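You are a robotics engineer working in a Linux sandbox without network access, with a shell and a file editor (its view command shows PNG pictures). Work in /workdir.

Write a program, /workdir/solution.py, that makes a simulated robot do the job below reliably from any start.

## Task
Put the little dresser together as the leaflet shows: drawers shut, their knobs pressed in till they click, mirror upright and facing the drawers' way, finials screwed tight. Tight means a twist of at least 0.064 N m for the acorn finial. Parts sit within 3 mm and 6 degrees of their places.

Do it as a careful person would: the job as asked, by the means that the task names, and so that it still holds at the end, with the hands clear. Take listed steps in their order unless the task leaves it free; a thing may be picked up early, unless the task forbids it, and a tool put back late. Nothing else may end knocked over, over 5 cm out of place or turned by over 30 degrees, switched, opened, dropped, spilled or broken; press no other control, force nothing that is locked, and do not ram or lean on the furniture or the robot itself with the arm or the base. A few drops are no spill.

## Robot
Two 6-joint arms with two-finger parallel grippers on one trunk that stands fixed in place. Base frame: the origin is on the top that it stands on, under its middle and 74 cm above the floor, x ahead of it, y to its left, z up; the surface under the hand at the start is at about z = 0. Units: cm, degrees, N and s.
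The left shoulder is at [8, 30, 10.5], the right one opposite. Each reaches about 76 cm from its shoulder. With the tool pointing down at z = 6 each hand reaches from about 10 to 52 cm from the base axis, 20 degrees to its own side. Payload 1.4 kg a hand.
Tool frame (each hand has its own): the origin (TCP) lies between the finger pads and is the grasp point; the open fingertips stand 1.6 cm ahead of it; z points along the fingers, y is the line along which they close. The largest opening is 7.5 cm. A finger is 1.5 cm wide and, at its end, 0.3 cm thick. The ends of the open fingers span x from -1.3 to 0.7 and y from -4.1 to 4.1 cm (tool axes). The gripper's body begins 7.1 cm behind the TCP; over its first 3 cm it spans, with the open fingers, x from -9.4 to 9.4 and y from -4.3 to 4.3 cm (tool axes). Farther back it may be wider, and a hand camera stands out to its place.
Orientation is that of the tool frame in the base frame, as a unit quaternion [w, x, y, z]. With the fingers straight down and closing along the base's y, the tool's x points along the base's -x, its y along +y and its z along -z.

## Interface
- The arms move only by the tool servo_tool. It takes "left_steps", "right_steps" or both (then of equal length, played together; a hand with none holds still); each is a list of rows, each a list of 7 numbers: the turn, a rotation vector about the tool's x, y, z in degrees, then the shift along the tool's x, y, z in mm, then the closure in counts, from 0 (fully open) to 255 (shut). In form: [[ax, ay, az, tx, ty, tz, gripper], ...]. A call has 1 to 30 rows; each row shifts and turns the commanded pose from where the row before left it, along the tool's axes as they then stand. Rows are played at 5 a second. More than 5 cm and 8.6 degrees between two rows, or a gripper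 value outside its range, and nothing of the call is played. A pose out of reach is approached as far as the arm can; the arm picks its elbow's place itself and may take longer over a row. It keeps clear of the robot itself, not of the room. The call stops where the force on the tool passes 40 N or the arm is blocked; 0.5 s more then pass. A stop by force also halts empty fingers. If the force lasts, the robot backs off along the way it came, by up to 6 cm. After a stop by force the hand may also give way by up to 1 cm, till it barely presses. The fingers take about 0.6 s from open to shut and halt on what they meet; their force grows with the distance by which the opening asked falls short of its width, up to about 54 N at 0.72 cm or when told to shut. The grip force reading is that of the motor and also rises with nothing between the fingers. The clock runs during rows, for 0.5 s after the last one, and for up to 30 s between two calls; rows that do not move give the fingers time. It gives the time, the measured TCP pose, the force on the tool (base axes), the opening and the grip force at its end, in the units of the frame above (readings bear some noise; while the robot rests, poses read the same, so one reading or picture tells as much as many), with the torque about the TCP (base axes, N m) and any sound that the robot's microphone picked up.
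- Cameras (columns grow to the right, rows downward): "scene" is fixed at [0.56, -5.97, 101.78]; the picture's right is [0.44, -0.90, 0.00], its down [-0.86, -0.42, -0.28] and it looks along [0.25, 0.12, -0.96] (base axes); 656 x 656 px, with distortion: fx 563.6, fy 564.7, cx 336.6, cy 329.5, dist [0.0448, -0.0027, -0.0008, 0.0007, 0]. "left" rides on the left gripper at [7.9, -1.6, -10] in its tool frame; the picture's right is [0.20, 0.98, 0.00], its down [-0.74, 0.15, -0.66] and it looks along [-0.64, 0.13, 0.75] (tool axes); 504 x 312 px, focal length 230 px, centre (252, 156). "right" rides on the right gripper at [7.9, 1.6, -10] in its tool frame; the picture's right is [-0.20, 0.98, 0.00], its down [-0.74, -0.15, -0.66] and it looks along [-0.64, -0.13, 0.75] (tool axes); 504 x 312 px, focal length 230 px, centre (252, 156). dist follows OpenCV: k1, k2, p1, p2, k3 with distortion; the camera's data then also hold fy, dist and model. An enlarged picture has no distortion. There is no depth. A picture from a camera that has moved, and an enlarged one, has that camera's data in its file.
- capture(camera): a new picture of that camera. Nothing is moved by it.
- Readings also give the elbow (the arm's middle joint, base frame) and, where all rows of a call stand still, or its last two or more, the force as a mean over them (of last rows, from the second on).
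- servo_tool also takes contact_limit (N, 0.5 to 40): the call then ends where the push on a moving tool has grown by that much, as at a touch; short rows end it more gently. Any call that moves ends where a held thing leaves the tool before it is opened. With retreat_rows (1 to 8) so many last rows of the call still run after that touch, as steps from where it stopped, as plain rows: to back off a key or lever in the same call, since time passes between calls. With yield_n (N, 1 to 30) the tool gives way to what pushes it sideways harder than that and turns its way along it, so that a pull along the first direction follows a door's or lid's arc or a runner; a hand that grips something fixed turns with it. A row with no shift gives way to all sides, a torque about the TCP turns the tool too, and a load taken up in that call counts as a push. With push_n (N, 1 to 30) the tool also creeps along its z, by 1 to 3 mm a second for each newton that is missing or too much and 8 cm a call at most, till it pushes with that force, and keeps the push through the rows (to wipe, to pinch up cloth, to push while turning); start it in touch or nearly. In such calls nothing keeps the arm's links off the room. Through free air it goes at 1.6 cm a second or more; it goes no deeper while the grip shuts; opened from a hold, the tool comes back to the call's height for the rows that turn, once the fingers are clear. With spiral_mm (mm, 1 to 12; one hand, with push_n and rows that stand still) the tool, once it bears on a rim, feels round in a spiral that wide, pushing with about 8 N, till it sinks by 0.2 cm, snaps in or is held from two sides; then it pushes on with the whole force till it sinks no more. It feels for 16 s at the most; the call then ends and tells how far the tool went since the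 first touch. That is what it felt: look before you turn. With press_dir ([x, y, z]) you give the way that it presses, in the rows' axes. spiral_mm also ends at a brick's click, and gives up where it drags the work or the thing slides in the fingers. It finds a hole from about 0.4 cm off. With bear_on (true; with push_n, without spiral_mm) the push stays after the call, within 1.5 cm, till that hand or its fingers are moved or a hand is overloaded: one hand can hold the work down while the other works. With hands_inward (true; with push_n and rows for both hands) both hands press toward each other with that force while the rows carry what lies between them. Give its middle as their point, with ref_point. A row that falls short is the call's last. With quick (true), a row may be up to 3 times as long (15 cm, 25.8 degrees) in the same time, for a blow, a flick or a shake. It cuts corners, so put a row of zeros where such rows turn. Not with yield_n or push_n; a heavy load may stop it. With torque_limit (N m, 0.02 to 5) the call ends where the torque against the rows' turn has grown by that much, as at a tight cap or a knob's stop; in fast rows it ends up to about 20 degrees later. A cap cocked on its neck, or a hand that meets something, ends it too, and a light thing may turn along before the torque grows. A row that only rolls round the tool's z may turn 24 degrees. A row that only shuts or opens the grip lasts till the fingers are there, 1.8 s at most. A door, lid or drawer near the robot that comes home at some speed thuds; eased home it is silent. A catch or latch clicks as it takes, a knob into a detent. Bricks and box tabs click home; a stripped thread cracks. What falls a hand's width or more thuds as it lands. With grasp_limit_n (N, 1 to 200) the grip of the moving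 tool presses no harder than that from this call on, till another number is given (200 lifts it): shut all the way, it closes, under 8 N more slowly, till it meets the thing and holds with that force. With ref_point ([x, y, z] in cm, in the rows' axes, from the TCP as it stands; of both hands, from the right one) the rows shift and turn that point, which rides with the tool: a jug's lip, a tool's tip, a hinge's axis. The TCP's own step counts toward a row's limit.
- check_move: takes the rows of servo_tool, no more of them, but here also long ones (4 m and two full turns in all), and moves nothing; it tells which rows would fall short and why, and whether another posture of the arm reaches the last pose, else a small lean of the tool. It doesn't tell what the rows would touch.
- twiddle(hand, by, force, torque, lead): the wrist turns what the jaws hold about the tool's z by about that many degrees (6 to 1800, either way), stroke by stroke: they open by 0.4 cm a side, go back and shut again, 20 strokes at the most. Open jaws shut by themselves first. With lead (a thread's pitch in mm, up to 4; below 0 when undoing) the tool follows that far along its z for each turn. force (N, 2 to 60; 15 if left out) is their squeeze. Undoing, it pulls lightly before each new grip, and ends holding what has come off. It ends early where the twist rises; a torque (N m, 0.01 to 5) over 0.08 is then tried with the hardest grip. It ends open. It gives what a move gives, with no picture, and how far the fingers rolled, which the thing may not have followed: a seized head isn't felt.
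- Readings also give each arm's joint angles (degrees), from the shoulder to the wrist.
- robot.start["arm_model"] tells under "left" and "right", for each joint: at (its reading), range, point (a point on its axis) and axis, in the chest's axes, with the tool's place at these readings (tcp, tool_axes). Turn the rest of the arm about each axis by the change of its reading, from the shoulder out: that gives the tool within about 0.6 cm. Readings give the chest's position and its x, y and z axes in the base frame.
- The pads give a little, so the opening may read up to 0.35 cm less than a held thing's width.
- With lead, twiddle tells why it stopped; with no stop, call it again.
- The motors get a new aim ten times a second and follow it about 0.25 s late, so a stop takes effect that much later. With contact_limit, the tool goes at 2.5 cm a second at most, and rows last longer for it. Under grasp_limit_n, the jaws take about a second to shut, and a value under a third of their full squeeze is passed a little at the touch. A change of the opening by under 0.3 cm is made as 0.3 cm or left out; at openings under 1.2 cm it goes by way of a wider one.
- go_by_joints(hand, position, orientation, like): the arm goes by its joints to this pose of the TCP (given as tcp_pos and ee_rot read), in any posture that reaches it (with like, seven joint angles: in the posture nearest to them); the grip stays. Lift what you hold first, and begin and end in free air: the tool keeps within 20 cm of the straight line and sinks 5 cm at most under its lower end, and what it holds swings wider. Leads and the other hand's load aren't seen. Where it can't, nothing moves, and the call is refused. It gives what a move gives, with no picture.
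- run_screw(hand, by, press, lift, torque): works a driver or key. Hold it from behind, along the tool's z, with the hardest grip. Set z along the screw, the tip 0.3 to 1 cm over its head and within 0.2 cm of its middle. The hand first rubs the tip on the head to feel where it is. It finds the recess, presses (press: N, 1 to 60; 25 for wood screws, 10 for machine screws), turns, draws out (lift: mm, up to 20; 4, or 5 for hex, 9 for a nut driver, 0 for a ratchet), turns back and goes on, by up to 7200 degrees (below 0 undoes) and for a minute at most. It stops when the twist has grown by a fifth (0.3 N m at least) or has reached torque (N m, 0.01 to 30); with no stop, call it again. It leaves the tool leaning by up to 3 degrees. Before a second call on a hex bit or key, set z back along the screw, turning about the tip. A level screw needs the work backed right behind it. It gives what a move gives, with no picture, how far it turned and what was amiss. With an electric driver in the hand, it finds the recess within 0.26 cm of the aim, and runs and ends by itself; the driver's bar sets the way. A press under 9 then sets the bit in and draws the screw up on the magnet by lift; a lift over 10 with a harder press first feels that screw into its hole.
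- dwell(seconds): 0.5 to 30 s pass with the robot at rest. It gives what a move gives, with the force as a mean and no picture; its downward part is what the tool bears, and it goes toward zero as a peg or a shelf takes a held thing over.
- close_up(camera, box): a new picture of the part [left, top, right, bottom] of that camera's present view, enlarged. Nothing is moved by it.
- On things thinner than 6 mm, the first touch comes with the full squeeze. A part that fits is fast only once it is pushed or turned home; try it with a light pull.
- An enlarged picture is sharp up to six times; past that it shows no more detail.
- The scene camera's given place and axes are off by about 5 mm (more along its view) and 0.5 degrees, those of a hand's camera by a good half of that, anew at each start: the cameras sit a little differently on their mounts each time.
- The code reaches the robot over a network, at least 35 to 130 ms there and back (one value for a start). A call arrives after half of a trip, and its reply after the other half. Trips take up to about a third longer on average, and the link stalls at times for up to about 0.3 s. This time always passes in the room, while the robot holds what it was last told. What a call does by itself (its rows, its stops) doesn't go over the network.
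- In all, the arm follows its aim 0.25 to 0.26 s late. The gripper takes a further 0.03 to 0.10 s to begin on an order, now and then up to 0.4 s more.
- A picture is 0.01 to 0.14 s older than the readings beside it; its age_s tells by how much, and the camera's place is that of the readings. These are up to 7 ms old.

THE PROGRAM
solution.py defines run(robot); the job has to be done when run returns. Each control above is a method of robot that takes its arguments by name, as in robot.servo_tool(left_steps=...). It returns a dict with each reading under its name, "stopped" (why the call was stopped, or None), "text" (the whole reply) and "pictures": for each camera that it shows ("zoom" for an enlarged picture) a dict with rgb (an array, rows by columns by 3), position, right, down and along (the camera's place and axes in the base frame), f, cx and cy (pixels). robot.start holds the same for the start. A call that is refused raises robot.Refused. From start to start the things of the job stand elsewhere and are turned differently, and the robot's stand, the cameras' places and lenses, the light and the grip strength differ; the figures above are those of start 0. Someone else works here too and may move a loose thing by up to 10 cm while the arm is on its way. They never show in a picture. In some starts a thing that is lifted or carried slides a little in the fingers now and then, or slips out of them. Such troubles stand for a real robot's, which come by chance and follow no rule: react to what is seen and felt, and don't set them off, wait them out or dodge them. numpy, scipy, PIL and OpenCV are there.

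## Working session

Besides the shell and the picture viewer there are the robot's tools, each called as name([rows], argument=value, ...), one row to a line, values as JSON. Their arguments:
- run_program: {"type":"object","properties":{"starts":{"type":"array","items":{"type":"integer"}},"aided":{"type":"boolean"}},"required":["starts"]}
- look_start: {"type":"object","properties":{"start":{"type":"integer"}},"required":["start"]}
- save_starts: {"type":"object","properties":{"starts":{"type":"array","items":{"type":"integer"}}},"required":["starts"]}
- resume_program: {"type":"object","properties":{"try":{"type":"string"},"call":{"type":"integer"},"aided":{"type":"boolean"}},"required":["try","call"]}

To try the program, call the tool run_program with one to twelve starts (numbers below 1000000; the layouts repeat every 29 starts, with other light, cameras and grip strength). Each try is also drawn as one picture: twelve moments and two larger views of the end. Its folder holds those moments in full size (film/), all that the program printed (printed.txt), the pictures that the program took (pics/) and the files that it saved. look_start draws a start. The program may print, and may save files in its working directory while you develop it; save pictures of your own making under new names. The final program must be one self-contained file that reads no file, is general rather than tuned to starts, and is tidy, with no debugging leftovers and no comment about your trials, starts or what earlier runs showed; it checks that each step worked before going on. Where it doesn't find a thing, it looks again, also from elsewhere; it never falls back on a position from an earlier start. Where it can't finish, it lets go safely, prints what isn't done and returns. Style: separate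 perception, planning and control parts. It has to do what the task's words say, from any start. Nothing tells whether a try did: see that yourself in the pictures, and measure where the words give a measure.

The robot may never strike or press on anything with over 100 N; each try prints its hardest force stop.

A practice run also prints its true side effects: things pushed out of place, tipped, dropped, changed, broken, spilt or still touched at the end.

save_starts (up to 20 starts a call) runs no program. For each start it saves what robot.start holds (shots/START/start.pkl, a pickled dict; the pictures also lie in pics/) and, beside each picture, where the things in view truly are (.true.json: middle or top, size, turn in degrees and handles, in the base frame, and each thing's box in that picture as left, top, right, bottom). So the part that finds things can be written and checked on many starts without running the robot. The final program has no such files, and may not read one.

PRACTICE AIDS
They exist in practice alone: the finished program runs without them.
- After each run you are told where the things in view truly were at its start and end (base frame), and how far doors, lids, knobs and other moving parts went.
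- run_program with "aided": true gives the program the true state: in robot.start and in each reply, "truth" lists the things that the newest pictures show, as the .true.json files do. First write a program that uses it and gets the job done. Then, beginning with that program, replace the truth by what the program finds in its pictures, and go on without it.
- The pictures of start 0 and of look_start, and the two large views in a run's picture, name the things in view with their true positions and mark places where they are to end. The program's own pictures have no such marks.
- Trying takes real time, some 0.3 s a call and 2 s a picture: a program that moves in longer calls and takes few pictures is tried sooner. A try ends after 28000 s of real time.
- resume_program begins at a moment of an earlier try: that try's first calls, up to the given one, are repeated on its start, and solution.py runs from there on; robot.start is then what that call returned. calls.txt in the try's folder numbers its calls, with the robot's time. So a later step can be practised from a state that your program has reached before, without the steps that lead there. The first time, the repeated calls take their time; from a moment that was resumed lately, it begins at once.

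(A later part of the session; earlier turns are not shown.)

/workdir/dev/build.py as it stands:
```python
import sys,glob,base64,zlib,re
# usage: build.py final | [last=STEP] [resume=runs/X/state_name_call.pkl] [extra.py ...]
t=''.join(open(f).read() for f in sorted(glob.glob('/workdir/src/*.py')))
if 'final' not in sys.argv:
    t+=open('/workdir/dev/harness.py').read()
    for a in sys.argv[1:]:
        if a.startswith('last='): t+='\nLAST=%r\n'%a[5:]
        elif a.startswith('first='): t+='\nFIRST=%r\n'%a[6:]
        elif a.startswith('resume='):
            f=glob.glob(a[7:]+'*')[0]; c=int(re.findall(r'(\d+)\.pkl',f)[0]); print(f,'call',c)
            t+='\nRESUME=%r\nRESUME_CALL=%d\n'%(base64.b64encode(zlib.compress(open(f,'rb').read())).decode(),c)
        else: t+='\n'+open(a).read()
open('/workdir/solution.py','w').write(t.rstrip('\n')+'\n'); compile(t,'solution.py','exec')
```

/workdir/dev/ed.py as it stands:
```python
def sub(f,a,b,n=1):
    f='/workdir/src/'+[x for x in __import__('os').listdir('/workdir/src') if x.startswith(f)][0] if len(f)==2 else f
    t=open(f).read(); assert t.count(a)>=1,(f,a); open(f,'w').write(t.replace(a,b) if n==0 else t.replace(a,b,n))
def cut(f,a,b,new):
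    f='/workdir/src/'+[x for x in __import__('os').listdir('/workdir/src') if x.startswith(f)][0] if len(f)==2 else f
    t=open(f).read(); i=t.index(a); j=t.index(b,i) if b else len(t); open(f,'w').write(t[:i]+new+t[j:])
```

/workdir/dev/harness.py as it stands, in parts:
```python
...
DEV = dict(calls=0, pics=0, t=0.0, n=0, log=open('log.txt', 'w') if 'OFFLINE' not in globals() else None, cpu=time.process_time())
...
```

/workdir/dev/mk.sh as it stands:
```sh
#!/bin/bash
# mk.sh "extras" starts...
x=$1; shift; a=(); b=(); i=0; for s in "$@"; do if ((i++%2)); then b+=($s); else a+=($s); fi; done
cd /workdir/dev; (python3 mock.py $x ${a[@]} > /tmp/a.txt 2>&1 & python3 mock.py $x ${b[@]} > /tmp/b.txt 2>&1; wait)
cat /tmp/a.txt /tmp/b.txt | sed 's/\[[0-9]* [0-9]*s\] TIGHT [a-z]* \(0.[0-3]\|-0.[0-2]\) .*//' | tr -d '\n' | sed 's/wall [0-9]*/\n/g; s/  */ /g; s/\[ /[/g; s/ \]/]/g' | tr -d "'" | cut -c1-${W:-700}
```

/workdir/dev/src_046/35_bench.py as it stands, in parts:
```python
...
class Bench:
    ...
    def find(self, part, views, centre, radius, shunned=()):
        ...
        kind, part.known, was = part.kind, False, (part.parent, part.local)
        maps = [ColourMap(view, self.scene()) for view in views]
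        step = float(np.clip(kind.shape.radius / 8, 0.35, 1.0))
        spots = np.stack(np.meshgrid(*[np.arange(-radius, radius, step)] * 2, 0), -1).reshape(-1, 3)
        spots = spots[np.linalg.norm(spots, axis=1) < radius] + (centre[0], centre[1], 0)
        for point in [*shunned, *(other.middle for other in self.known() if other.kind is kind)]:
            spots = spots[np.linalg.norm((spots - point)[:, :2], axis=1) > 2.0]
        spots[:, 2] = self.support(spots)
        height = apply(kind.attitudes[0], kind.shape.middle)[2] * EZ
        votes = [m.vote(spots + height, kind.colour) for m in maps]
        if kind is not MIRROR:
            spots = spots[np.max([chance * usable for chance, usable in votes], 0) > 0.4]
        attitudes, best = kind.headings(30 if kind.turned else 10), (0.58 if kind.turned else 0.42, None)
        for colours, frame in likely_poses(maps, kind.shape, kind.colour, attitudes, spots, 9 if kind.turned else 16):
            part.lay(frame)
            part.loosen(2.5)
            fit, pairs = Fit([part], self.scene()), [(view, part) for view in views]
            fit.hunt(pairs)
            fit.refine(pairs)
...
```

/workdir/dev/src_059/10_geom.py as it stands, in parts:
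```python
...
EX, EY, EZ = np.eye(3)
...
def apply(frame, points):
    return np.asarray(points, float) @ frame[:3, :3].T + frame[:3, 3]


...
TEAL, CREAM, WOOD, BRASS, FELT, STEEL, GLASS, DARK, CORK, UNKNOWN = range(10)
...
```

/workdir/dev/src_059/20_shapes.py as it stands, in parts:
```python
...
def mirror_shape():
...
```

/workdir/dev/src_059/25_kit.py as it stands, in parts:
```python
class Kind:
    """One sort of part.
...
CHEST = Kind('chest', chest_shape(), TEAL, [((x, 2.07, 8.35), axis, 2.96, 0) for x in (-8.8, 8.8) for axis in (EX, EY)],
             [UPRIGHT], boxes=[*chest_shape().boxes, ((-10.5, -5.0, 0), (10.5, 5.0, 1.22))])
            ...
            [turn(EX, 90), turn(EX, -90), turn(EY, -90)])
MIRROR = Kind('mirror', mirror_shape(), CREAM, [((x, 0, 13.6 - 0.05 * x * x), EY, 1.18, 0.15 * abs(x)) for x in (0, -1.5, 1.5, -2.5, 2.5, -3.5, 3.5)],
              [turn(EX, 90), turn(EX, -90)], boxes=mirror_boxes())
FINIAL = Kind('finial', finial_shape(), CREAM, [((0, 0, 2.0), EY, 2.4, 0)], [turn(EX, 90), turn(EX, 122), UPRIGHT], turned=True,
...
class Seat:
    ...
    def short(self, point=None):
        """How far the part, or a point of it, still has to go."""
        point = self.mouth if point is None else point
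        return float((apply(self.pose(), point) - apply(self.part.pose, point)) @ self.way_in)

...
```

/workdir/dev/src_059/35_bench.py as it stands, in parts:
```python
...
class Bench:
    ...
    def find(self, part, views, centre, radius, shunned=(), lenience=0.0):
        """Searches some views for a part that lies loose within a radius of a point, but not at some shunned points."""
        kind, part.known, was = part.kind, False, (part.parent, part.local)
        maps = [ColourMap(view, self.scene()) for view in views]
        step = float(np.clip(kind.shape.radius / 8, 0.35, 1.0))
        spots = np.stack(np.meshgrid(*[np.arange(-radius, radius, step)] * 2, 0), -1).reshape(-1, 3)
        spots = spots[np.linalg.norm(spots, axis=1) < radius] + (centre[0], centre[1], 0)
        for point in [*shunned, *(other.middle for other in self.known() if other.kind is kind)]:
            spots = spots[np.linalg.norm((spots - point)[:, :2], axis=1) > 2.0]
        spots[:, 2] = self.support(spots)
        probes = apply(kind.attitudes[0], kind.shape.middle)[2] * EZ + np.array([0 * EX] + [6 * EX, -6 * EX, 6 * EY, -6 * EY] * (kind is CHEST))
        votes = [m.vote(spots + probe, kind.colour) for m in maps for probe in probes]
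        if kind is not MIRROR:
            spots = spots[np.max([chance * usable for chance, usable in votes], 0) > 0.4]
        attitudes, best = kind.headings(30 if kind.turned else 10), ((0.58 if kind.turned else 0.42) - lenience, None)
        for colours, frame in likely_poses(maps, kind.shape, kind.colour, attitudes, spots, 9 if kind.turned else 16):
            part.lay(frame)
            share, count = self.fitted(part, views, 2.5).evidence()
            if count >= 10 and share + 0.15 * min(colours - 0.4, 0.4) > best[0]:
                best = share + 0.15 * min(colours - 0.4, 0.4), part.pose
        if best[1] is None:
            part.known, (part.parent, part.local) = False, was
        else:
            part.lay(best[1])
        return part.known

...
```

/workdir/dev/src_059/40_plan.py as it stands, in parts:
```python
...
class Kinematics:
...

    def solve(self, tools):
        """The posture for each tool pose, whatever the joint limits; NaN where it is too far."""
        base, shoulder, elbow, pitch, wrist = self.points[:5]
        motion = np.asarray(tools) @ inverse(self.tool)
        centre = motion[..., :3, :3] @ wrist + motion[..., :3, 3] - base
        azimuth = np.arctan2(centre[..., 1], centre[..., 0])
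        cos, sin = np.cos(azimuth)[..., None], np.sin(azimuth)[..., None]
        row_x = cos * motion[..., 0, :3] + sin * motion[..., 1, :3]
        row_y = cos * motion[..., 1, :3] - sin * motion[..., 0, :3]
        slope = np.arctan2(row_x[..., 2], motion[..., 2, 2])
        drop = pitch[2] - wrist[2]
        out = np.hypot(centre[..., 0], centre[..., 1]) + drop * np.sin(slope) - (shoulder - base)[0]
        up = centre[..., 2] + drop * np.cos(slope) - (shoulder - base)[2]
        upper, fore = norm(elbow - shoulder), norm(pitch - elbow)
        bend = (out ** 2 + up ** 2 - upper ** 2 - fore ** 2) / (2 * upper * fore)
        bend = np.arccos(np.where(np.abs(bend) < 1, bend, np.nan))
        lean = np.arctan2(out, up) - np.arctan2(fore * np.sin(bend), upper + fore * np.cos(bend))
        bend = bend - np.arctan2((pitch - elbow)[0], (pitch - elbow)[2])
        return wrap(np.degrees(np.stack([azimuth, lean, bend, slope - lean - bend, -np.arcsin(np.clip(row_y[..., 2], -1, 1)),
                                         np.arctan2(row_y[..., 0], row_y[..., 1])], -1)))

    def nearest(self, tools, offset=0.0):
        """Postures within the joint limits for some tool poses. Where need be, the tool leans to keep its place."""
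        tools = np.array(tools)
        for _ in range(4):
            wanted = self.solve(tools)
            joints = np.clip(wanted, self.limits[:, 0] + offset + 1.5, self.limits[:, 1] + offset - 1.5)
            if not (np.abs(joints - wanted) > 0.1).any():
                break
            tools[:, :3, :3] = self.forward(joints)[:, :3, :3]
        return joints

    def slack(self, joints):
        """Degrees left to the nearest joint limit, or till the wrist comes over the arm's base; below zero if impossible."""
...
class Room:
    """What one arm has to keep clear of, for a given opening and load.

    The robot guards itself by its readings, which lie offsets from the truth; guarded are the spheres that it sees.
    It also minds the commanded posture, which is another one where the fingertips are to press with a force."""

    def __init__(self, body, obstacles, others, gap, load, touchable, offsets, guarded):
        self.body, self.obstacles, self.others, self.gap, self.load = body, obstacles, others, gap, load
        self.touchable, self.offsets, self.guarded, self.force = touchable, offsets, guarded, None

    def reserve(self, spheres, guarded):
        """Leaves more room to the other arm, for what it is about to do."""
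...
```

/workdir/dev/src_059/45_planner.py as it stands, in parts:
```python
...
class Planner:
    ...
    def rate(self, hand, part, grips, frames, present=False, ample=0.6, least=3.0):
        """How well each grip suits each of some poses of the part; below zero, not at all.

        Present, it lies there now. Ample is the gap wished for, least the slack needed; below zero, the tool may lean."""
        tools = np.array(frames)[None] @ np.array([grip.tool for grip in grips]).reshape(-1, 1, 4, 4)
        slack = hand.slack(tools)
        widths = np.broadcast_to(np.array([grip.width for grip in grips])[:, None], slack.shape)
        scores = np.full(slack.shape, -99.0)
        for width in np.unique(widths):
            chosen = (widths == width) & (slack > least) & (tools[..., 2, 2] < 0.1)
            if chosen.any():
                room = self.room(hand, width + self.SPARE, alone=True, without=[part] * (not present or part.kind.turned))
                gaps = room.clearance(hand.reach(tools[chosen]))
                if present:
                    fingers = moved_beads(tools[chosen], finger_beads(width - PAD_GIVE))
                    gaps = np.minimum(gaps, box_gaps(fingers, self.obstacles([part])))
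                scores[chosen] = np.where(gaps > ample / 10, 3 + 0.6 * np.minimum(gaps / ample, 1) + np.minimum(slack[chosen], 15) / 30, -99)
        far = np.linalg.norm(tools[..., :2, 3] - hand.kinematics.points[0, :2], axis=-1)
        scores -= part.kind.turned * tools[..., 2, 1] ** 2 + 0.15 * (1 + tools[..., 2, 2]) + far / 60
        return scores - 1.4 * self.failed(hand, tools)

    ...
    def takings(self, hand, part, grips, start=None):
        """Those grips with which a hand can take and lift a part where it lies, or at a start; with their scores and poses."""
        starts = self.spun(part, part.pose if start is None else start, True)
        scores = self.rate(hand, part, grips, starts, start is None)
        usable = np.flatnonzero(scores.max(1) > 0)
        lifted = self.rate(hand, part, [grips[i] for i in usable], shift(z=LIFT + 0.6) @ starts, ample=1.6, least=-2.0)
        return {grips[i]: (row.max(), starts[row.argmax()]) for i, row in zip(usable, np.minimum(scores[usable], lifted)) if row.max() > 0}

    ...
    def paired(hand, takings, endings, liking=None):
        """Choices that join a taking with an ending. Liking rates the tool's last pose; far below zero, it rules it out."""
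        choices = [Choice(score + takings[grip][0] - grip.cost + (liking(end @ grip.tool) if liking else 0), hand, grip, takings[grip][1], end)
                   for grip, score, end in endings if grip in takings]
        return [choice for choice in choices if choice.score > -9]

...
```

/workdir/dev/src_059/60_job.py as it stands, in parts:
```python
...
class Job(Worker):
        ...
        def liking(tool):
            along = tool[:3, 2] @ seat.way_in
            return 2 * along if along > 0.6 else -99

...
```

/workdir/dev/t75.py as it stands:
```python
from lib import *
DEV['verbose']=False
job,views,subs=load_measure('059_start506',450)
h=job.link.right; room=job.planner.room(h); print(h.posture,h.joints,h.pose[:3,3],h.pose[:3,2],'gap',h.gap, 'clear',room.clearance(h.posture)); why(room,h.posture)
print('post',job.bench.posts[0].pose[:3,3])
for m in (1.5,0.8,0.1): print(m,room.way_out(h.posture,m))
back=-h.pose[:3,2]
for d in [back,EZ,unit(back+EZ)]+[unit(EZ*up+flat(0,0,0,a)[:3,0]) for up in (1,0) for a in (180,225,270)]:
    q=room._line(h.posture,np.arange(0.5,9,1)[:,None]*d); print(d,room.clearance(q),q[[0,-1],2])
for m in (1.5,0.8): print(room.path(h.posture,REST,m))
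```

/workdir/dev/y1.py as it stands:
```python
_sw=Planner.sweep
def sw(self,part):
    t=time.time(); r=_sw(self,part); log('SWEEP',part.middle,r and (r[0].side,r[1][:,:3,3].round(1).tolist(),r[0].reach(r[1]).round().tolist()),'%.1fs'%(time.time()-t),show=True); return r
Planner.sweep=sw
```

```bash
cd /workdir/dev; cat > e73.py <<'EOF'
from ed import *
sub('40','''    def solve(self, tools):
        """The posture for each tool pose, whatever the joint limits; NaN where it is too far."""
''','''    def solve(self, tools, straightest=None):
        """The posture for each tool pose, whatever the joint limits; NaN where it is too far.

        Given the elbow's straightest angle, the arm rather falls a little short."""
''')
sub('40','''        bend = np.arccos(np.where(np.abs(bend) < 1, bend, np.nan))
''','''        crook = np.arctan2((pitch - elbow)[0], (pitch - elbow)[2])
        if straightest is not None:
            bend = np.where(np.hypot(out, up) < upper + fore + 1, np.minimum(bend, np.cos(np.radians(straightest) + crook)), bend)
        bend = np.arccos(np.where(np.abs(bend) < 1, bend, np.nan))
''')
sub('40','''        bend = bend - np.arctan2((pitch - elbow)[0], (pitch - elbow)[2])
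''','''        bend = bend - crook
''')
sub('40','''        tools = np.array(tools)
        for _ in range(4):
            wanted = self.solve(tools)
            joints = np.clip(wanted, self.limits[:, 0] + offset + 1.5, self.limits[:, 1] + offset - 1.5)
''','''        tools, low, high = np.array(tools), self.limits[:, 0] + offset + 1.5, self.limits[:, 1] + offset - 1.5
        for _ in range(4):
            wanted = self.solve(tools, low[..., 2])
            joints = np.clip(wanted, low, high)
''')
sub('25','''MIRROR = Kind('mirror', mirror_shape(), CREAM, [((x''','''MIRROR = Kind('mirror', mirror_shape(), CREAM,
              [((x''')
sub('35','''        probes = apply(kind.attitudes[0], kind.shape.middle)[2] * EZ + np.array([0 * EX] + [6 * EX, -6 * EX, 6 * EY, -6 * EY] * (kind is CHEST))
''','''        height = apply(kind.attitudes[0], kind.shape.middle)[2]
        probes = height * EZ + np.array([0 * EX] + [6 * EX, -6 * EX, 6 * EY, -6 * EY] * (kind is CHEST))
''')
sub('45','''                scores[chosen] = np.where(gaps > ample / 10, 3 + 0.6 * np.minimum(gaps / ample, 1) + np.minimum(slack[chosen], 15) / 30, -99)
''','''                ease = 0.6 * np.minimum(gaps / ample, 1) + np.minimum(slack[chosen], 15) / 30
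                scores[chosen] = np.where(gaps > ample / 10, 3 + ease, -99)
''')
sub('45','''(liking(end @ grip.tool) if liking else 0), hand, grip, takings[grip][1], end)
                   for grip''','''(liking(end @ grip.tool) if liking else 0),
                          hand, grip, takings[grip][1], end) for grip''')
sub('40','which lie offsets from the truth;','which lie offsets from the real angles;')
EOF
python3 e73.py; python3 t75.py 2>&1 | tail -15 | cut -c1-200; W=200 timeout 570 ./mk.sh "y1.py" 0 1 2 3 4 5 6 7 8 9 10 11 12 13 14 15 17 18 19 20 21 22 23 24 25 27 28 > /tmp/all.txt; grep -c "end pics" /tmp/a.txt /tmp/b.txt; grep -hE "FAILED|TROUBLE" /tmp/a.txt /tmp/b.txt | cut -c1-200
```

```text
post [36.88 14.94  7.24]
1.5 [-0.01 -1.52  1.3 ]
0.8 [-0.   -0.38  0.32]
0.1 [-0.   -0.38  0.32]
[-0.01 -0.76  0.65] [0.82 1.31 2.14 2.2  2.2  2.2  2.2  2.2  2.2 ] [-66.68 -66.68]
[0. 0. 1.] [  0.65   0.8  -99.   -99.   -99.   -99.   -99.   -99.   -99.  ] [-66.68    nan]
[-0.   -0.42  0.91] [  0.74   1.1    1.83 -99.   -99.   -99.   -99.   -99.   -99.  ] [-66.68    nan]
[-0.71  0.    0.71] [  0.48   0.82   1.49   2.2    2.2    2.2    2.2    2.2  -99.  ] [-66.68    nan]
[-0.5  -0.5   0.71] [0.63 1.01 1.82 2.2  2.2  2.2  2.2  2.2  2.2 ] [-66.68 -66.68]
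[-0.   -0.71  0.71] [  0.8    1.28   2.11   2.2    2.2    2.2    2.2  -99.   -99.  ] [-66.68    nan]
[-1.  0.  0.] [ 0.35 -0.1   0.74  1.66  2.2   2.2   2.2   2.2   2.2 ] [-64.11 -29.48]
[-0.71 -0.71  0.  ] [0.51 0.29 0.83 1.56 2.2  2.2  2.2  2.2  2.2 ] [-62.07 -19.53]
[-0. -1.  0.] [0.86 1.1  1.71 2.2  2.2  2.2  2.2  2.2  2.2 ] [-64.44 -31.38]
[array([ 48.56,  48.5 , -73.76, -16.3 ,  30.02,  26.93]), array([ 47.94,  44.08, -66.68, -18.68,  30.44,  27.47]), array([ 47.29,  43.12, -66.68, -17.44,  30.86,  28.04]), array([  0., -28.,  22., -24
[array([ 48.56,  48.5 , -73.76, -16.3 ,  30.02,  26.93]), array([ 48.25,  44.56, -66.68, -19.3 ,  30.23,  27.2 ]), array([  0., -28.,  22., -24.,   0.,   0.])]
/tmp/a.txt:14
/tmp/b.txt:13
```

```bash
cd /workdir; rm -rf dev/src_060; cp -r src dev/src_060; python3 dev/build.py final; cp solution.py dev/final_060.py; grep -c "harness\|DEV\[" solution.py; tail -14 solution.py; for d in runs/058_start* ; do rm -f $d/p[0-9]*.png $d/m*.pkl $d/state_*.pkl; done
```

```text
0
            self.set_down(hand, shift(*level[:2], BOARD_TOP - part.corners[:, 2].min()) @ part.pose)


def run(robot):
    job = Job(robot)
    steps = job.steps()
    for index, (name, step) in enumerate(steps):
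        try:
            job.attempt(name, step)
        except Trouble:
            job.give_up()
            print('Not done:', ', '.join(name for name, _ in steps[index:]))
            return
    print('The dresser is assembled.')
```

run_program(starts=[580,582,583,584,586,589,590,591,594,596,600,603])

```text
start 580: the program ran to its end; ended at 2016 s after 1103 calls; force stops 0; side effects: none; picture: runs/060_start580/film.png
truly, at the start (base frame, cm): little teal chest middle [26.8, 3.8, 4.9], turned -90.0 degrees; little drawer middle [21.5, 24.2, 2.8], turned -90.0 degrees; little drawer middle [35.0, 24.3, 2.8], turned -90.0 degrees; scalloped rail middle [26.4, -19.7, 2.4], turned -90.0 degrees; mirror post middle [19.3, -14.3, 8.4], turned -90.0 degrees; mirror post middle [19.4, -20.3, 8.4], turned 90.0 degrees; arched mirror middle [34.4, -19.7, 7.8], turned -90.0 degrees; brass drawer knob middle [20.7, 35.3, 2.4], turned -90.0 degrees; brass drawer knob middle [28.7, 35.3, 2.4], turned -90.0 degrees; acorn finial middle [16.5, -26.1, 1.8], turned 158.0 degrees; acorn finial middle [29.7, -29.8, 1.8], turned 124.0 degrees; yellow t-shirt middle [58.9, 20.6, 3.5], its own corners (two of the hem, then the upper outer ends) [[61.3, 14.6, 0.1], [56.6, 19.7, 0.1], [60.0, 31.2, 0.1], [62.8, 23.0, 0.1]], the middle of its top edge [61.0, 22.2, 7.7], 17% lying open; dresser leaflet middle [58.4, -11.0, 13.3], turned -90.0 degrees; dresser project board middle [28.7, 3.8, 1.4], turned -90.0 degrees
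truly, at the end (base frame, cm): little teal chest middle [34.3, 3.9, 4.9], turned -93.0 degrees; little drawer middle [32.6, -1.3, 4.6], turned -93.0 degrees; little drawer middle [33.2, 9.3, 4.6], turned -93.0 degrees; scalloped rail middle [36.3, 3.7, 8.9], turned -93.0 degrees; mirror post middle [36.8, 12.1, 15.0], turned -93.0 degrees; mirror post middle [35.9, -4.5, 15.0], turned 87.0 degrees; arched mirror middle [36.4, 3.9, 18.6], turned -93.0 degrees; brass drawer knob middle [27.2, 9.6, 4.6], turned -93.0 degrees; brass drawer knob middle [26.6, -1.0, 4.6], turned -93.0 degrees; acorn finial middle [35.9, -5.0, 23.4], turned -118.0 degrees; acorn finial middle [36.8, 12.6, 23.4], turned 157.0 degrees; dresser project board middle [28.7, 3.9, 1.4], turned -90.0 degrees; yellow t-shirt middle [58.9, 20.6, 3.5], its own corners (two of the hem, then the upper outer ends) [[61.3, 14.6, 0.1], [56.6, 19.7, 0.1], [60.0, 31.2, 0.1], [62.8, 23.0, 0.1]], the middle of its top edge [61.0, 22.2, 7.7], 17% lying open; dresser leaflet middle [58.4, -11.0, 13.3], turned -90.0 degrees
The dresser is assembled.

start 582: the program ran to its end; ended at 2061 s after 1107 calls; force stops 0; side effects: none; picture: runs/060_start582/film.png
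truly, at the start (base frame, cm): little teal chest middle [28.9, -2.8, 4.9], turned -177.0 degrees; little drawer middle [22.9, 23.0, 2.8], turned -90.0 degrees; little drawer middle [36.4, 23.0, 2.8], turned -90.0 degrees; scalloped rail middle [27.5, -21.0, 2.4], turned -90.0 degrees; mirror post middle [20.5, -15.5, 8.4], turned -90.0 degrees; mirror post middle [20.5, -21.5, 8.4], turned 90.0 degrees; arched mirror middle [35.5, -21.0, 7.8], turned -90.0 degrees; brass drawer knob middle [22.3, 34.1, 2.4], turned -90.0 degrees; brass drawer knob middle [30.3, 34.1, 2.4], turned -90.0 degrees; acorn finial middle [17.0, -25.3, 1.8], turned -67.0 degrees; acorn finial middle [30.5, -20.1, 1.8], turned 165.0 degrees; yellow t-shirt middle [58.9, 20.6, 3.5], its own corners (two of the hem, then the upper outer ends) [[61.3, 14.6, 0.1], [56.6, 19.7, 0.1], [60.0, 31.2, 0.1], [62.8, 23.0, 0.1]], the middle of its top edge [61.0, 22.2, 7.7], 17% lying open; dresser leaflet middle [59.3, -10.2, 13.3], turned -89.0 degrees; dresser project board middle [30.0, 2.5, 1.4], turned -90.0 degrees
truly, at the end (base frame, cm): little teal chest middle [35.6, 2.2, 4.9], turned -92.0 degrees; little drawer middle [34.1, -3.0, 4.6], turned -92.0 degrees; little drawer middle [34.4, 7.7, 4.6], turned -92.0 degrees; scalloped rail middle [37.7, 2.2, 8.9], turned -92.0 degrees; mirror post middle [38.0, 10.6, 15.0], turned -92.0 degrees; mirror post middle [37.5, -6.2, 15.0], turned 88.0 degrees; arched mirror middle [37.7, 2.0, 18.6], turned -92.0 degrees; brass drawer knob middle [28.4, 7.8, 4.6], turned -92.0 degrees; brass drawer knob middle [28.1, -2.8, 4.6], turned -92.0 degrees; acorn finial middle [37.5, -6.7, 23.4], turned -98.0 degrees; acorn finial middle [38.0, 11.2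, 23.4], turned 115.0 degrees; dresser project board middle [30.1, 2.5, 1.4], turned -90.0 degrees; yellow t-shirt middle [58.9, 20.6, 3.5], its own corners (two of the hem, then the upper outer ends) [[61.3, 14.6, 0.1], [56.6, 19.7, 0.1], [60.0, 31.2, 0.1], [62.8, 23.0, 0.1]], the middle of its top edge [61.0, 22.2, 7.7], 17% lying open; dresser leaflet middle [59.3, -10.2, 13.3], turned -89.0 degrees
finial 2: something holds the right arm back
finial 2: the finial is not where it was
The dresser is assembled.

start 583: the program ran to its end; ended at 2192 s after 1221 calls; force stops 0; side effects: none; picture: runs/060_start583/film.png
truly, at the start (base frame, cm): little teal chest middle [34.1, 4.4, 4.9], turned 170.0 degrees; little drawer middle [28.0, 21.2, 2.8], turned -89.0 degrees; little drawer middle [41.5, 21.5, 2.8], turned -89.0 degrees; scalloped rail middle [33.4, -22.7, 2.4], turned -89.0 degrees; mirror post middle [26.3, -17.3, 8.4], turned -89.0 degrees; arched mirror middle [41.4, -22.5, 7.8], turned -89.0 degrees; brass drawer knob middle [27.2, 32.2, 2.4], turned -89.0 degrees; brass drawer knob middle [35.2, 32.3, 2.4], turned -89.0 degrees; acorn finial middle [23.6, -29.0, 1.8], turned 20.0 degrees; acorn finial middle [20.6, -37.9, 1.2], turned -124.0 degrees; yellow t-shirt middle [63.9, 15.6, 3.5], its own corners (two of the hem, then the upper outer ends) [[66.3, 9.6, 0.1], [61.6, 14.7, 0.1], [65.0, 26.2, 0.1], [67.8, 18.0, 0.1]], the middle of its top edge [66.0, 17.2, 7.7], 17% lying open; dresser project board middle [35.4, 0.9, 1.4], turned -89.0 degrees; dresser leaflet middle [64.1, -16.9, 13.3], turned -91.0 degrees
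truly, at the end (base frame, cm): little teal chest middle [35.2, 0.7, 4.9], turned -90.0 degrees; little drawer middle [33.8, -4.6, 4.6], turned -90.0 degrees; little drawer middle [33.9, 6.0, 4.6], turned -90.0 degrees; scalloped rail middle [37.3, 0.6, 8.9], turned -90.0 degrees; mirror post middle [37.3, 9.0, 15.0], turned -90.0 degrees; mirror post middle [37.3, -7.6, 15.0], turned 89.0 degrees; arched mirror middle [37.3, 0.8, 18.6], turned -90.0 degrees; brass drawer knob middle [27.9, 6.0, 4.6], turned -90.0 degrees; brass drawer knob middle [27.8, -4.5, 4.6], turned -90.0 degrees; acorn finial middle [37.4, 9.5, 23.4], turned 170.0 degrees; acorn finial middle [37.3, -8.1, 23.4], turned -140.0 degrees; dresser project board middle [35.1, 0.8, 1.4], turned -88.0 degrees; dresser leaflet middle [64.1, -16.9, 13.3], turned -91.0 degrees; yellow t-shirt middle [63.9, 15.6, 3.5], its own corners (two of the hem, then the upper outer ends) [[66.3, 9.6, 0.1], [61.6, 14.7, 0.1], [65.0, 26.2, 0.1], [67.8, 18.0, 0.1]], the middle of its top edge [66.0, 17.2, 7.7], 17% lying open
knob 1: the knob would not lift
post 2: the post is not where it was
post 2: the fingers find no hold on the chest
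post 2: the fingers find no hold on the chest
The dresser is assembled.

start 584: the program ran to its end; ended at 1904 s after 1010 calls; force stops 0; side effects: none; picture: runs/060_start584/film.png
truly, at the start (base frame, cm): little teal chest middle [31.2, 11.9, 4.9], turned 180.0 degrees; little drawer middle [23.8, 26.9, 2.8], turned -91.0 degrees; little drawer middle [37.3, 26.6, 2.8], turned -91.0 degrees; scalloped rail middle [27.4, -17.2, 2.4], turned -91.0 degrees; mirror post middle [20.5, -11.6, 8.4], turned -91.0 degrees; mirror post middle [20.4, -17.6, 8.4], turned 89.0 degrees; arched mirror middle [35.4, -17.4, 7.8], turned -91.0 degrees; brass drawer knob middle [31.4, 37.8, 2.4], turned -91.0 degrees; acorn finial middle [16.3, -20.8, 1.8], turned 59.0 degrees; acorn finial middle [19.2, -34.2, 1.2], turned -41.0 degrees; yellow t-shirt middle [58.9, 20.6, 3.5], its own corners (two of the hem, then the upper outer ends) [[61.3, 14.6, 0.1], [56.6, 19.7, 0.1], [60.0, 31.2, 0.1], [62.8, 23.0, 0.1]], the middle of its top edge [61.0, 22.2, 7.7], 17% lying open; dresser leaflet middle [58.7, -13.6, 13.3], turned -90.0 degrees; dresser project board middle [30.4, 6.2, 1.4], turned -91.0 degrees
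truly, at the end (base frame, cm): little teal chest middle [34.3, 6.1, 4.9], turned -93.0 degrees; little drawer middle [32.7, 1.0, 4.6], turned -93.0 degrees; little drawer middle [33.2, 11.5, 4.6], turned -93.0 degrees; scalloped rail middle [36.4, 6.0, 8.9], turned -93.0 degrees; mirror post middle [36.9, 14.3, 15.0], turned -93.0 degrees; mirror post middle [36.0, -2.3, 15.0], turned 87.0 degrees; arched mirror middle [36.5, 5.9, 18.6], turned -93.0 degrees; brass drawer knob middle [27.3, 11.8, 4.6], turned -93.0 degrees; brass drawer knob middle [26.7, 1.3, 4.6], turned -93.0 degrees; acorn finial middle [36.9, 14.8, 23.4], turned 169.0 degrees; acorn finial middle [36.0, -2.8, 23.4], turned -128.0 degrees; dresser project board middle [30.4, 6.2, 1.4], turned -91.0 degrees; dresser leaflet middle [58.7, -13.6, 13.3], turned -90.0 degrees; yellow t-shirt middle [58.9, 20.6, 3.5], its own corners (two of the hem, then the upper outer ends) [[61.3, 14.6, 0.1], [56.6, 19.7, 0.1], [60.0, 31.2, 0.1], [62.8, 23.0, 0.1]], the middle of its top edge [61.0, 22.2, 7.7], 17% lying open
post 2: the fingers find no hold on the chest
The dresser is assembled.

start 586: the program ran to its end; ended at 1981 s after 1045 calls; force stops 0; side effects: none; picture: runs/060_start586/film.png
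truly, at the start (base frame, cm): little teal chest middle [31.1, 4.0, 4.9], turned 142.0 degrees; little drawer middle [22.9, 26.0, 2.8], turned -90.0 degrees; little drawer middle [36.4, 26.0, 2.8], turned -90.0 degrees; scalloped rail middle [27.5, -18.0, 2.4], turned -90.0 degrees; mirror post middle [20.5, -12.5, 8.4], turned -90.0 degrees; mirror post middle [20.5, -18.5, 8.4], turned 90.0 degrees; arched mirror middle [35.5, -18.0, 7.8], turned -90.0 degrees; brass drawer knob middle [22.3, 37.0, 2.4], turned -90.0 degrees; brass drawer knob middle [30.3, 37.0, 2.4], turned -90.0 degrees; acorn finial middle [27.0, -32.9, 1.2], turned -87.0 degrees; yellow t-shirt middle [58.9, 20.6, 3.5], its own corners (two of the hem, then the upper outer ends) [[61.3, 14.6, 0.1], [56.6, 19.7, 0.1], [60.0, 31.2, 0.1], [62.8, 23.0, 0.1]], the middle of its top edge [61.0, 22.2, 7.7], 17% lying open; dresser leaflet middle [59.5, -14.4, 13.3], turned -90.0 degrees; dresser project board middle [30.0, 5.5, 1.4], turned -90.0 degrees; armchair leaflet middle [44.5, -21.6, -21.2], turned 0.0 degrees; doll armchair middle [14.0, -21.5, -21.8], turned -90.0 degrees
truly, at the end (base frame, cm): little teal chest middle [35.1, 5.5, 4.9], turned -96.0 degrees; little drawer middle [33.1, 0.5, 4.6], turned -96.0 degrees; little drawer middle [34.3, 10.9, 4.6], turned -96.0 degrees; scalloped rail middle [37.1, 5.3, 8.9], turned -96.0 degrees; mirror post middle [38.1, 13.6, 15.0], turned -96.0 degrees; mirror post middle [36.2, -3.0, 15.0], turned 83.0 degrees; arched mirror middle [37.2, 5.2, 18.6], turned -96.0 degrees; brass drawer knob middle [28.4, 11.6, 4.6], turned -96.0 degrees; brass drawer knob middle [27.2, 1.2, 4.6], turned -96.0 degrees; acorn finial middle [38.2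, 14.1, 23.4], turned 28.0 degrees; acorn finial middle [36.2, -3.5, 23.4], turned -96.0 degrees; dresser project board middle [30.0, 5.5, 1.4], turned -90.0 degrees; yellow t-shirt middle [58.9, 20.6, 3.5], its own corners (two of the hem, then the upper outer ends) [[61.3, 14.6, 0.1], [56.6, 19.7, 0.1], [60.0, 31.2, 0.1], [62.8, 23.0, 0.1]], the middle of its top edge [61.0, 22.2, 7.7], 17% lying open; dresser leaflet middle [59.5, -14.4, 13.3], turned -90.0 degrees
The dresser is assembled.

start 589: the program ran to its end; ended at 2184 s after 1310 calls; force stops 0; side effects: none; picture: runs/060_start589/film.png
truly, at the start (base frame, cm): little teal chest middle [32.8, 7.7, 4.9], turned 179.0 degrees; little drawer middle [26.7, 25.9, 2.8], turned -93.0 degrees; little drawer middle [40.2, 25.1, 2.8], turned -93.0 degrees; scalloped rail middle [28.7, -18.3, 2.4], turned -93.0 degrees; mirror post middle [22.0, -12.4, 8.4], turned -93.0 degrees; mirror post middle [21.6, -18.4, 8.4], turned 87.0 degrees; arched mirror middle [36.6, -18.8, 7.8], turned -93.0 degrees; brass drawer knob middle [26.7, 36.9, 2.4], turned -93.0 degrees; brass drawer knob middle [34.7, 36.5, 2.4], turned -93.0 degrees; acorn finial middle [21.8, -23.7, 1.8], turned 170.0 degrees; acorn finial middle [31.4, -8.1, 1.8], turned 115.0 degrees; yellow t-shirt middle [63.9, 20.6, 3.5], its own corners (two of the hem, then the upper outer ends) [[66.3, 14.6, 0.1], [61.6, 19.7, 0.1], [65.0, 31.2, 0.1], [67.8, 23.0, 0.1]], the middle of its top edge [66.0, 22.2, 7.7], 17% lying open; dresser leaflet middle [62.5, -12.5, 13.3], turned -93.0 degrees; dresser project board middle [32.5, 5.0, 1.4], turned -93.0 degrees
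truly, at the end (base frame, cm): little teal chest middle [33.8, 5.1, 4.9], turned -104.0 degrees; little drawer middle [31.2, 0.4, 4.6], turned -104.0 degrees; little drawer middle [33.8, 10.5, 4.6], turned -104.0 degrees; scalloped rail middle [35.8, 4.6, 8.9], turned -104.0 degrees; mirror post middle [37.9, 12.6, 15.0], turned -104.0 degrees; mirror post middle [33.8, -3.5, 15.0], turned 76.0 degrees; arched mirror middle [35.9, 4.5, 18.6], turned -104.0 degrees; brass drawer knob middle [28.0, 12.0, 4.6], turned -104.0 degrees; brass drawer knob middle [25.4, 1.8, 4.6], turned -104.0 degrees; acorn finial middle [38.0, 13.1, 23.4], turned -101.0 degrees; acorn finial middle [33.7, -3.9, 23.4], turned -141.0 degrees; dresser project board middle [32.5, 5.0, 1.4], turned -93.0 degrees; dresser leaflet middle [62.5, -12.5, 13.3], turned -93.0 degrees; yellow t-shirt middle [63.9, 20.6, 3.5], its own corners (two of the hem, then the upper outer ends) [[66.3, 14.6, 0.1], [61.6, 19.7, 0.1], [65.0, 31.2, 0.1], [67.8, 23.0, 0.1]], the middle of its top edge [66.0, 22.2, 7.7], 17% lying open
mirror: the mirror would not go into its cradles
The dresser is assembled.

start 590: the program ran to its end; ended at 1822 s after 987 calls; force stops 0; side effects: none; picture: runs/060_start590/film.png
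truly, at the start (base frame, cm): little teal chest middle [31.5, -0.4, 4.9], turned 152.0 degrees; little drawer middle [25.0, 21.7, 2.8], turned -91.0 degrees; little drawer middle [38.5, 21.5, 2.8], turned -91.0 degrees; scalloped rail middle [28.9, -22.4, 2.4], turned -91.0 degrees; mirror post middle [22.0, -16.8, 8.4], turned -91.0 degrees; mirror post middle [21.9, -22.8, 8.4], turned 89.0 degrees; arched mirror middle [36.9, -22.5, 7.8], turned -91.0 degrees; brass drawer knob middle [24.5, 32.7, 2.4], turned -91.0 degrees; brass drawer knob middle [32.5, 32.6, 2.4], turned -91.0 degrees; acorn finial middle [20.3, -30.8, 2.3], turned 89.0 degrees; acorn finial middle [24.4, -39.0, 1.2], turned -95.0 degrees; dresser leaflet middle [59.5, -18.8, 13.3], turned -93.0 degrees; yellow t-shirt middle [63.9, 15.6, 3.5], its own corners (two of the hem, then the upper outer ends) [[66.3, 9.6, 0.1], [61.6, 14.7, 0.1], [65.0, 26.2, 0.1], [67.8, 18.0, 0.1]], the middle of its top edge [66.0, 17.2, 7.7], 17% lying open; dresser project board middle [31.8, 1.1, 1.4], turned -91.0 degrees
truly, at the end (base frame, cm): little teal chest middle [35.0, 1.2, 4.9], turned -93.0 degrees; little drawer middle [33.3, -4.0, 4.6], turned -93.0 degrees; little drawer middle [33.8, 6.5, 4.6], turned -93.0 degrees; scalloped rail middle [37.0, 1.0, 8.9], turned -93.0 degrees; mirror post middle [37.4, 9.4, 15.0], turned -93.0 degrees; mirror post middle [36.6, -7.2, 15.0], turned 87.0 degrees; arched mirror middle [37.0, 1.0, 18.6], turned -93.0 degrees; brass drawer knob middle [27.9, 6.8, 4.6], turned -93.0 degrees; brass drawer knob middle [27.4, -3.7, 4.6], turned -93.0 degrees; acorn finial middle [37.5, 9.9, 23.4], turned 74.0 degrees; acorn finial middle [36.6, -7.8, 23.4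], turned -127.0 degrees; dresser project board middle [31.7, 1.1, 1.4], turned -91.0 degrees; dresser leaflet middle [59.5, -18.8, 13.3], turned -93.0 degrees; yellow t-shirt middle [63.9, 15.6, 3.5], its own corners (two of the hem, then the upper outer ends) [[66.3, 9.6, 0.1], [61.6, 14.7, 0.1], [65.0, 26.2, 0.1], [67.8, 18.0, 0.1]], the middle of its top edge [66.0, 17.2, 7.7], 17% lying open
drawer 1: the drawer has been moved
The dresser is assembled.

start 591: the program ran to its end; ended at 1838 s after 996 calls; force stops 0; side effects: none; picture: runs/060_start591/film.png
truly, at the start (base frame, cm): little teal chest middle [31.7, 1.9, 4.9], turned -85.0 degrees; little drawer middle [24.8, 21.9, 2.8], turned -85.0 degrees; little drawer middle [38.2, 23.0, 2.8], turned -85.0 degrees; scalloped rail middle [33.0, -21.6, 2.4], turned -85.0 degrees; mirror post middle [25.6, -16.7, 8.4], turned -85.0 degrees; mirror post middle [26.7, -21.7, 8.3], turned 95.0 degrees; arched mirror middle [41.0, -20.9, 7.8], turned -85.0 degrees; brass drawer knob middle [23.2, 32.9, 2.4], turned -85.0 degrees; brass drawer knob middle [31.2, 33.5, 2.4], turned -85.0 degrees; acorn finial middle [21.8, -22.6, 1.8], turned 131.0 degrees; acorn finial middle [35.1, -37.5, 1.2], turned -5.0 degrees; yellow t-shirt middle [63.9, 15.6, 3.5], its own corners (two of the hem, then the upper outer ends) [[66.3, 9.6, 0.1], [61.6, 14.7, 0.1], [65.0, 26.2, 0.1], [67.8, 18.0, 0.1]], the middle of its top edge [66.0, 17.2, 7.7], 17% lying open; dresser project board middle [33.5, 2.1, 1.4], turned -85.0 degrees; dresser leaflet middle [63.0, -19.0, 13.3], turned -90.0 degrees
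truly, at the end (base frame, cm): little teal chest middle [34.7, 2.5, 4.9], turned -87.0 degrees; little drawer middle [33.6, -2.8, 4.6], turned -87.0 degrees; little drawer middle [33.0, 7.8, 4.6], turned -87.0 degrees; scalloped rail middle [36.7, 2.7, 8.9], turned -87.0 degrees; mirror post middle [36.3, 11.0, 15.0], turned -87.0 degrees; mirror post middle [37.2, -5.6, 15.0], turned 93.0 degrees; arched mirror middle [36.7, 2.8, 18.6], turned -87.0 degrees; brass drawer knob middle [27.0, 7.5, 4.6], turned -87.0 degrees; brass drawer knob middle [27.6, -3.1, 4.6], turned -87.0 degrees; acorn finial middle [36.2, 11.5, 23.4], turned 129.0 degrees; acorn finial middle [37.2, -6.1, 23.4], turned 39.0 degrees; dresser project board middle [33.5, 2.1, 1.4], turned -85.0 degrees; dresser leaflet middle [63.0, -19.0, 13.3], turned -90.0 degrees; yellow t-shirt middle [63.9, 15.6, 3.5], its own corners (two of the hem, then the upper outer ends) [[66.3, 9.6, 0.1], [61.6, 14.7, 0.1], [65.0, 26.2, 0.1], [67.8, 18.0, 0.1]], the middle of its top edge [66.0, 17.2, 7.7], 17% lying open
The dresser is assembled.

start 594: the program ran to its end; ended at 2133 s after 1133 calls; force stops 0; side effects: none; picture: runs/060_start594/film.png
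truly, at the start (base frame, cm): little teal chest middle [26.4, 10.9, 4.9], turned -168.0 degrees; little drawer middle [22.9, 26.0, 2.8], turned -90.0 degrees; little drawer middle [36.4, 26.0, 2.8], turned -90.0 degrees; scalloped rail middle [27.5, -18.0, 2.4], turned -90.0 degrees; mirror post middle [20.5, -12.5, 8.4], turned -90.0 degrees; mirror post middle [20.5, -18.5, 8.4], turned 90.0 degrees; arched mirror middle [35.5, -18.0, 7.8], turned -90.0 degrees; brass drawer knob middle [30.3, 37.0, 2.4], turned -90.0 degrees; acorn finial middle [11.7, -28.8, 1.2], turned 162.0 degrees; acorn finial middle [30.8, -7.2, 1.8], turned 72.0 degrees; yellow t-shirt middle [58.9, 20.6, 3.5], its own corners (two of the hem, then the upper outer ends) [[61.3, 14.6, 0.1], [56.6, 19.7, 0.1], [60.0, 31.2, 0.1], [62.8, 23.0, 0.1]], the middle of its top edge [61.0, 22.2, 7.7], 17% lying open; dresser leaflet middle [59.5, -13.1, 13.3], turned -89.0 degrees; dresser project board middle [30.0, 5.5, 1.4], turned -90.0 degrees
truly, at the end (base frame, cm): little teal chest middle [34.2, 5.6, 4.9], turned -93.0 degrees; little drawer middle [32.6, 0.5, 4.6], turned -93.0 degrees; little drawer middle [33.1, 11.0, 4.6], turned -93.0 degrees; scalloped rail middle [36.3, 5.5, 8.9], turned -93.0 degrees; mirror post middle [36.7, 13.8, 15.0], turned -93.0 degrees; mirror post middle [35.9, -2.7, 15.0], turned 87.0 degrees; arched mirror middle [36.3, 5.6, 18.6], turned -93.0 degrees; brass drawer knob middle [27.1, 11.3, 4.6], turned -93.0 degrees; brass drawer knob middle [26.6, 0.8, 4.6], turned -93.0 degrees; acorn finial middle [35.9, -3.2, 23.4], turned -14.0 degrees; acorn finial middle [36.8, 14.3, 23.4], turned -169.0 degrees; dresser project board middle [30.0,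 5.6, 1.4], turned -90.0 degrees; yellow t-shirt middle [58.9, 20.6, 3.5], its own corners (two of the hem, then the upper outer ends) [[61.3, 14.6, 0.1], [56.6, 19.7, 0.1], [60.0, 31.2, 0.1], [62.8, 23.0, 0.1]], the middle of its top edge [61.0, 22.2, 7.7], 17% lying open; dresser leaflet middle [59.5, -13.1, 13.3], turned -89.0 degrees
finial 2: a move was cut short: the arm would meet the robot's body
The dresser is assembled.

start 596: the program ran to its end; ended at 2017 s after 1131 calls; force stops 0; side effects: none; picture: runs/060_start596/film.png
truly, at the start (base frame, cm): little teal chest middle [28.2, 5.5, 4.9], turned -90.0 degrees; little drawer middle [22.9, 26.0, 2.8], turned -90.0 degrees; little drawer middle [36.4, 26.0, 2.8], turned -90.0 degrees; scalloped rail middle [27.5, -18.0, 2.4], turned -90.0 degrees; mirror post middle [20.5, -12.5, 8.4], turned -90.0 degrees; mirror post middle [20.5, -18.5, 8.4], turned 90.0 degrees; arched mirror middle [35.5, -18.0, 7.8], turned -90.0 degrees; brass drawer knob middle [22.3, 37.0, 2.4], turned -90.0 degrees; brass drawer knob middle [30.3, 37.0, 2.4], turned -90.0 degrees; acorn finial middle [15.1, -27.5, 1.7], turned -176.0 degrees; yellow t-shirt middle [58.9, 20.6, 3.5], its own corners (two of the hem, then the upper outer ends) [[61.3, 14.6, 0.1], [56.6, 19.7, 0.1], [60.0, 31.2, 0.1], [62.8, 23.0, 0.1]], the middle of its top edge [61.0, 22.2, 7.7], 17% lying open; dresser leaflet middle [57.9, -13.0, 13.3], turned -93.0 degrees; dresser project board middle [30.0, 5.5, 1.4], turned -90.0 degrees
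truly, at the end (base frame, cm): little teal chest middle [34.4, 5.5, 4.9], turned -93.0 degrees; little drawer middle [32.7, 0.3, 4.6], turned -93.0 degrees; little drawer middle [33.3, 10.8, 4.6], turned -93.0 degrees; scalloped rail middle [36.4, 5.3, 8.9], turned -93.0 degrees; mirror post middle [36.9, 13.7, 15.0], turned -92.0 degrees; mirror post middle [36.0, -3.0, 15.0], turned 87.0 degrees; arched mirror middle [36.5, 5.2, 18.6], turned -93.0 degrees; brass drawer knob middle [27.3, 11.1, 4.6], turned -93.0 degrees; brass drawer knob middle [26.7, 0.7, 4.6], turned -93.0 degrees; acorn finial middle [36.9, 14.2, 23.4], turned -88.0 degrees; acorn finial middle [35.9, -3.5, 23.4], turned -90.0 degrees; dresser project board middle [30.0, 5.5, 1.4], turned -90.0 degrees; yellow t-shirt middle [58.9, 20.6, 3.5], its own corners (two of the hem, then the upper outer ends) [[61.3, 14.6, 0.1], [56.6, 19.7, 0.1], [60.0, 31.2, 0.1], [62.8, 23.0, 0.1]], the middle of its top edge [61.0, 22.2, 7.7], 17% lying open; dresser leaflet middle [57.9, -13.0, 13.3], turned -93.0 degrees
finial 1: a move was cut short: the arm would meet the robot's body
finial 1: a move was cut short: the arm would meet the robot's body
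finial 1: a move was cut short: the arm would meet the robot's body
finial 2: the finial is not where it was
The dresser is assembled.

start 600: the program ran to its end; ended at 1908 s after 1015 calls; force stops 0; side effects: none; picture: runs/060_start600/film.png
truly, at the start (base frame, cm): little teal chest middle [31.8, 6.8, 4.9], turned -86.0 degrees; little drawer middle [25.3, 26.9, 2.8], turned -86.0 degrees; little drawer middle [38.7, 27.8, 2.8], turned -86.0 degrees; scalloped rail middle [32.7, -16.7, 2.4], turned -86.0 degrees; mirror post middle [25.3, -11.7, 8.4], turned -86.0 degrees; mirror post middle [25.7, -17.7, 8.4], turned 94.0 degrees; arched mirror middle [40.7, -16.2, 7.8], turned -86.0 degrees; brass drawer knob middle [23.9, 37.9, 2.4], turned -86.0 degrees; brass drawer knob middle [31.9, 38.4, 2.4], turned -86.0 degrees; acorn finial middle [21.3, -24.3, 1.8], turned -151.0 degrees; acorn finial middle [33.1, -26.0, 1.8], turned 154.0 degrees; yellow t-shirt middle [63.9, 20.6, 3.5], its own corners (two of the hem, then the upper outer ends) [[66.3, 14.6, 0.1], [61.6, 19.7, 0.1], [65.0, 31.2, 0.1], [67.8, 23.0, 0.1]], the middle of its top edge [66.0, 22.2, 7.7], 17% lying open; dresser project board middle [33.6, 6.9, 1.4], turned -86.0 degrees; dresser leaflet middle [63.0, -14.0, 13.3], turned -90.0 degrees; armchair leaflet middle [49.5, -21.6, -21.2], turned 0.0 degrees; doll armchair middle [19.0, -21.5, -21.8], turned -90.0 degrees
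truly, at the end (base frame, cm): little teal chest middle [34.2, 6.8, 4.9], turned -88.0 degrees; little drawer middle [32.9, 1.5, 4.6], turned -88.0 degrees; little drawer middle [32.6, 12.1, 4.6], turned -88.0 degrees; mirror post middle [36.0, 15.1, 15.0], turned -88.0 degrees; mirror post middle [36.5, -1.5, 15.0], turned 92.0 degrees; arched mirror middle [36.3, 6.9, 18.6], turned -88.0 degrees; brass drawer knob middle [27.0, 1.3, 4.6], turned -88.0 degrees; acorn finial middle [36.5, -2.0, 23.4], turned -146.0 degrees; acorn finial middle [36.0, 15.6, 23.4], turned 170.0 degrees; dresser project board middle [33.6, 7.0, 1.4], turned -86.0 degrees; dresser leaflet middle [63.0, -14.0, 13.3], turned -90.0 degrees; yellow t-shirt middle [63.9, 20.6, 3.5], its own corners (two of the hem, then the upper outer ends) [[66.3, 14.6, 0.1], [61.6, 19.7, 0.1], [65.0, 31.2, 0.1], [67.8, 23.0, 0.1]], the middle of its top edge [66.0, 22.2, 7.7], 17% lying open; doll armchair middle [19.0, -21.5, -21.8], turned -90.0 degrees
chest: the drawer has been moved
The dresser is assembled.

start 603: the program ran to its end; ended at 1912 s after 1007 calls; force stops 0; side effects: none; picture: runs/060_start603/film.png
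truly, at the start (base frame, cm): little teal chest middle [26.2, 3.7, 4.9], turned 162.0 degrees; little drawer middle [22.4, 26.0, 2.8], turned -89.0 degrees; little drawer middle [35.9, 26.2, 2.8], turned -89.0 degrees; scalloped rail middle [27.5, -17.9, 2.4], turned -89.0 degrees; mirror post middle [20.4, -12.5, 8.4], turned -89.0 degrees; mirror post middle [20.5, -18.5, 8.4], turned 91.0 degrees; arched mirror middle [35.5, -17.9, 7.8], turned -89.0 degrees; brass drawer knob middle [21.7, 37.0, 2.4], turned -89.0 degrees; brass drawer knob middle [29.7, 37.1, 2.4], turned -89.0 degrees; acorn finial middle [11.2, -18.8, 1.2], turned 179.0 degrees; acorn finial middle [22.4, -25.7, 1.8], turned -160.0 degrees; yellow t-shirt middle [58.9, 20.6, 3.5], its own corners (two of the hem, then the upper outer ends) [[61.3, 14.6, 0.1], [56.6, 19.7, 0.1], [60.0, 31.2, 0.1], [62.8, 23.0, 0.1]], the middle of its top edge [61.0, 22.2, 7.7], 17% lying open; dresser leaflet middle [58.3, -12.5, 13.3], turned -91.0 degrees; dresser project board middle [29.7, 5.6, 1.4], turned -89.0 degrees
truly, at the end (base frame, cm): little teal chest middle [35.0, 5.7, 4.9], turned -91.0 degrees; little drawer middle [33.5, 0.5, 4.6], turned -91.0 degrees; little drawer middle [33.8, 11.0, 4.6], turned -91.0 degrees; scalloped rail middle [37.0, 5.6, 8.9], turned -91.0 degrees; mirror post middle [37.3, 14.0, 15.0], turned -91.0 degrees; mirror post middle [36.9, -2.6, 15.0], turned 88.0 degrees; arched mirror middle [37.1, 5.8, 18.6], turned -91.0 degrees; brass drawer knob middle [27.8, 11.2, 4.6], turned -91.0 degrees; brass drawer knob middle [27.6, 0.6, 4.6], turned -91.0 degrees; acorn finial middle [37.3, 14.5, 23.4], turned 170.0 degrees; acorn finial middle [36.9, -3.1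, 23.4], turned -139.0 degrees; dresser project board middle [29.8, 5.6, 1.4], turned -89.0 degrees; yellow t-shirt middle [58.9, 20.6, 3.5], its own corners (two of the hem, then the upper outer ends) [[61.3, 14.6, 0.1], [56.6, 19.7, 0.1], [60.0, 31.2, 0.1], [62.8, 23.0, 0.1]], the middle of its top edge [61.0, 22.2, 7.7], 17% lying open; dresser leaflet middle [58.3, -12.5, 13.3], turned -91.0 degrees
The dresser is assembled.
```

```bash
cd /workdir; ls runs/060_start600 runs/060_start600/film; ls runs/060_start600/pics | wc -l; ls runs/060_start600/pics | tail -8; tail -5 runs/060_start600/calls.txt | cut -c1-200; find runs/060_start600 -name "*true*" | head
```

```text
runs/060_start600:
calls.txt
film
film.png
pics
printed.txt
solution.py

runs/060_start600/film:
00_0s.png
01_63s.png
02_114s.png
03_187s.png
04_294s.png
05_457s.png
06_638s.png
07_834s.png
08_1032s.png
09_1274s.png
10_1574s.png
11_1908s.png
742
975_zoom.json
975_zoom.png
982_zoom.json
982_zoom.png
988_zoom.json
988_zoom.png
994_zoom.json
994_zoom.png
1011 1894.3 s capture
1012 1894.4 s close_up
1013 1902.0 s servo_tool
1014 1902.8 s servo_tool
1015 1907.6 s servo_tool
```

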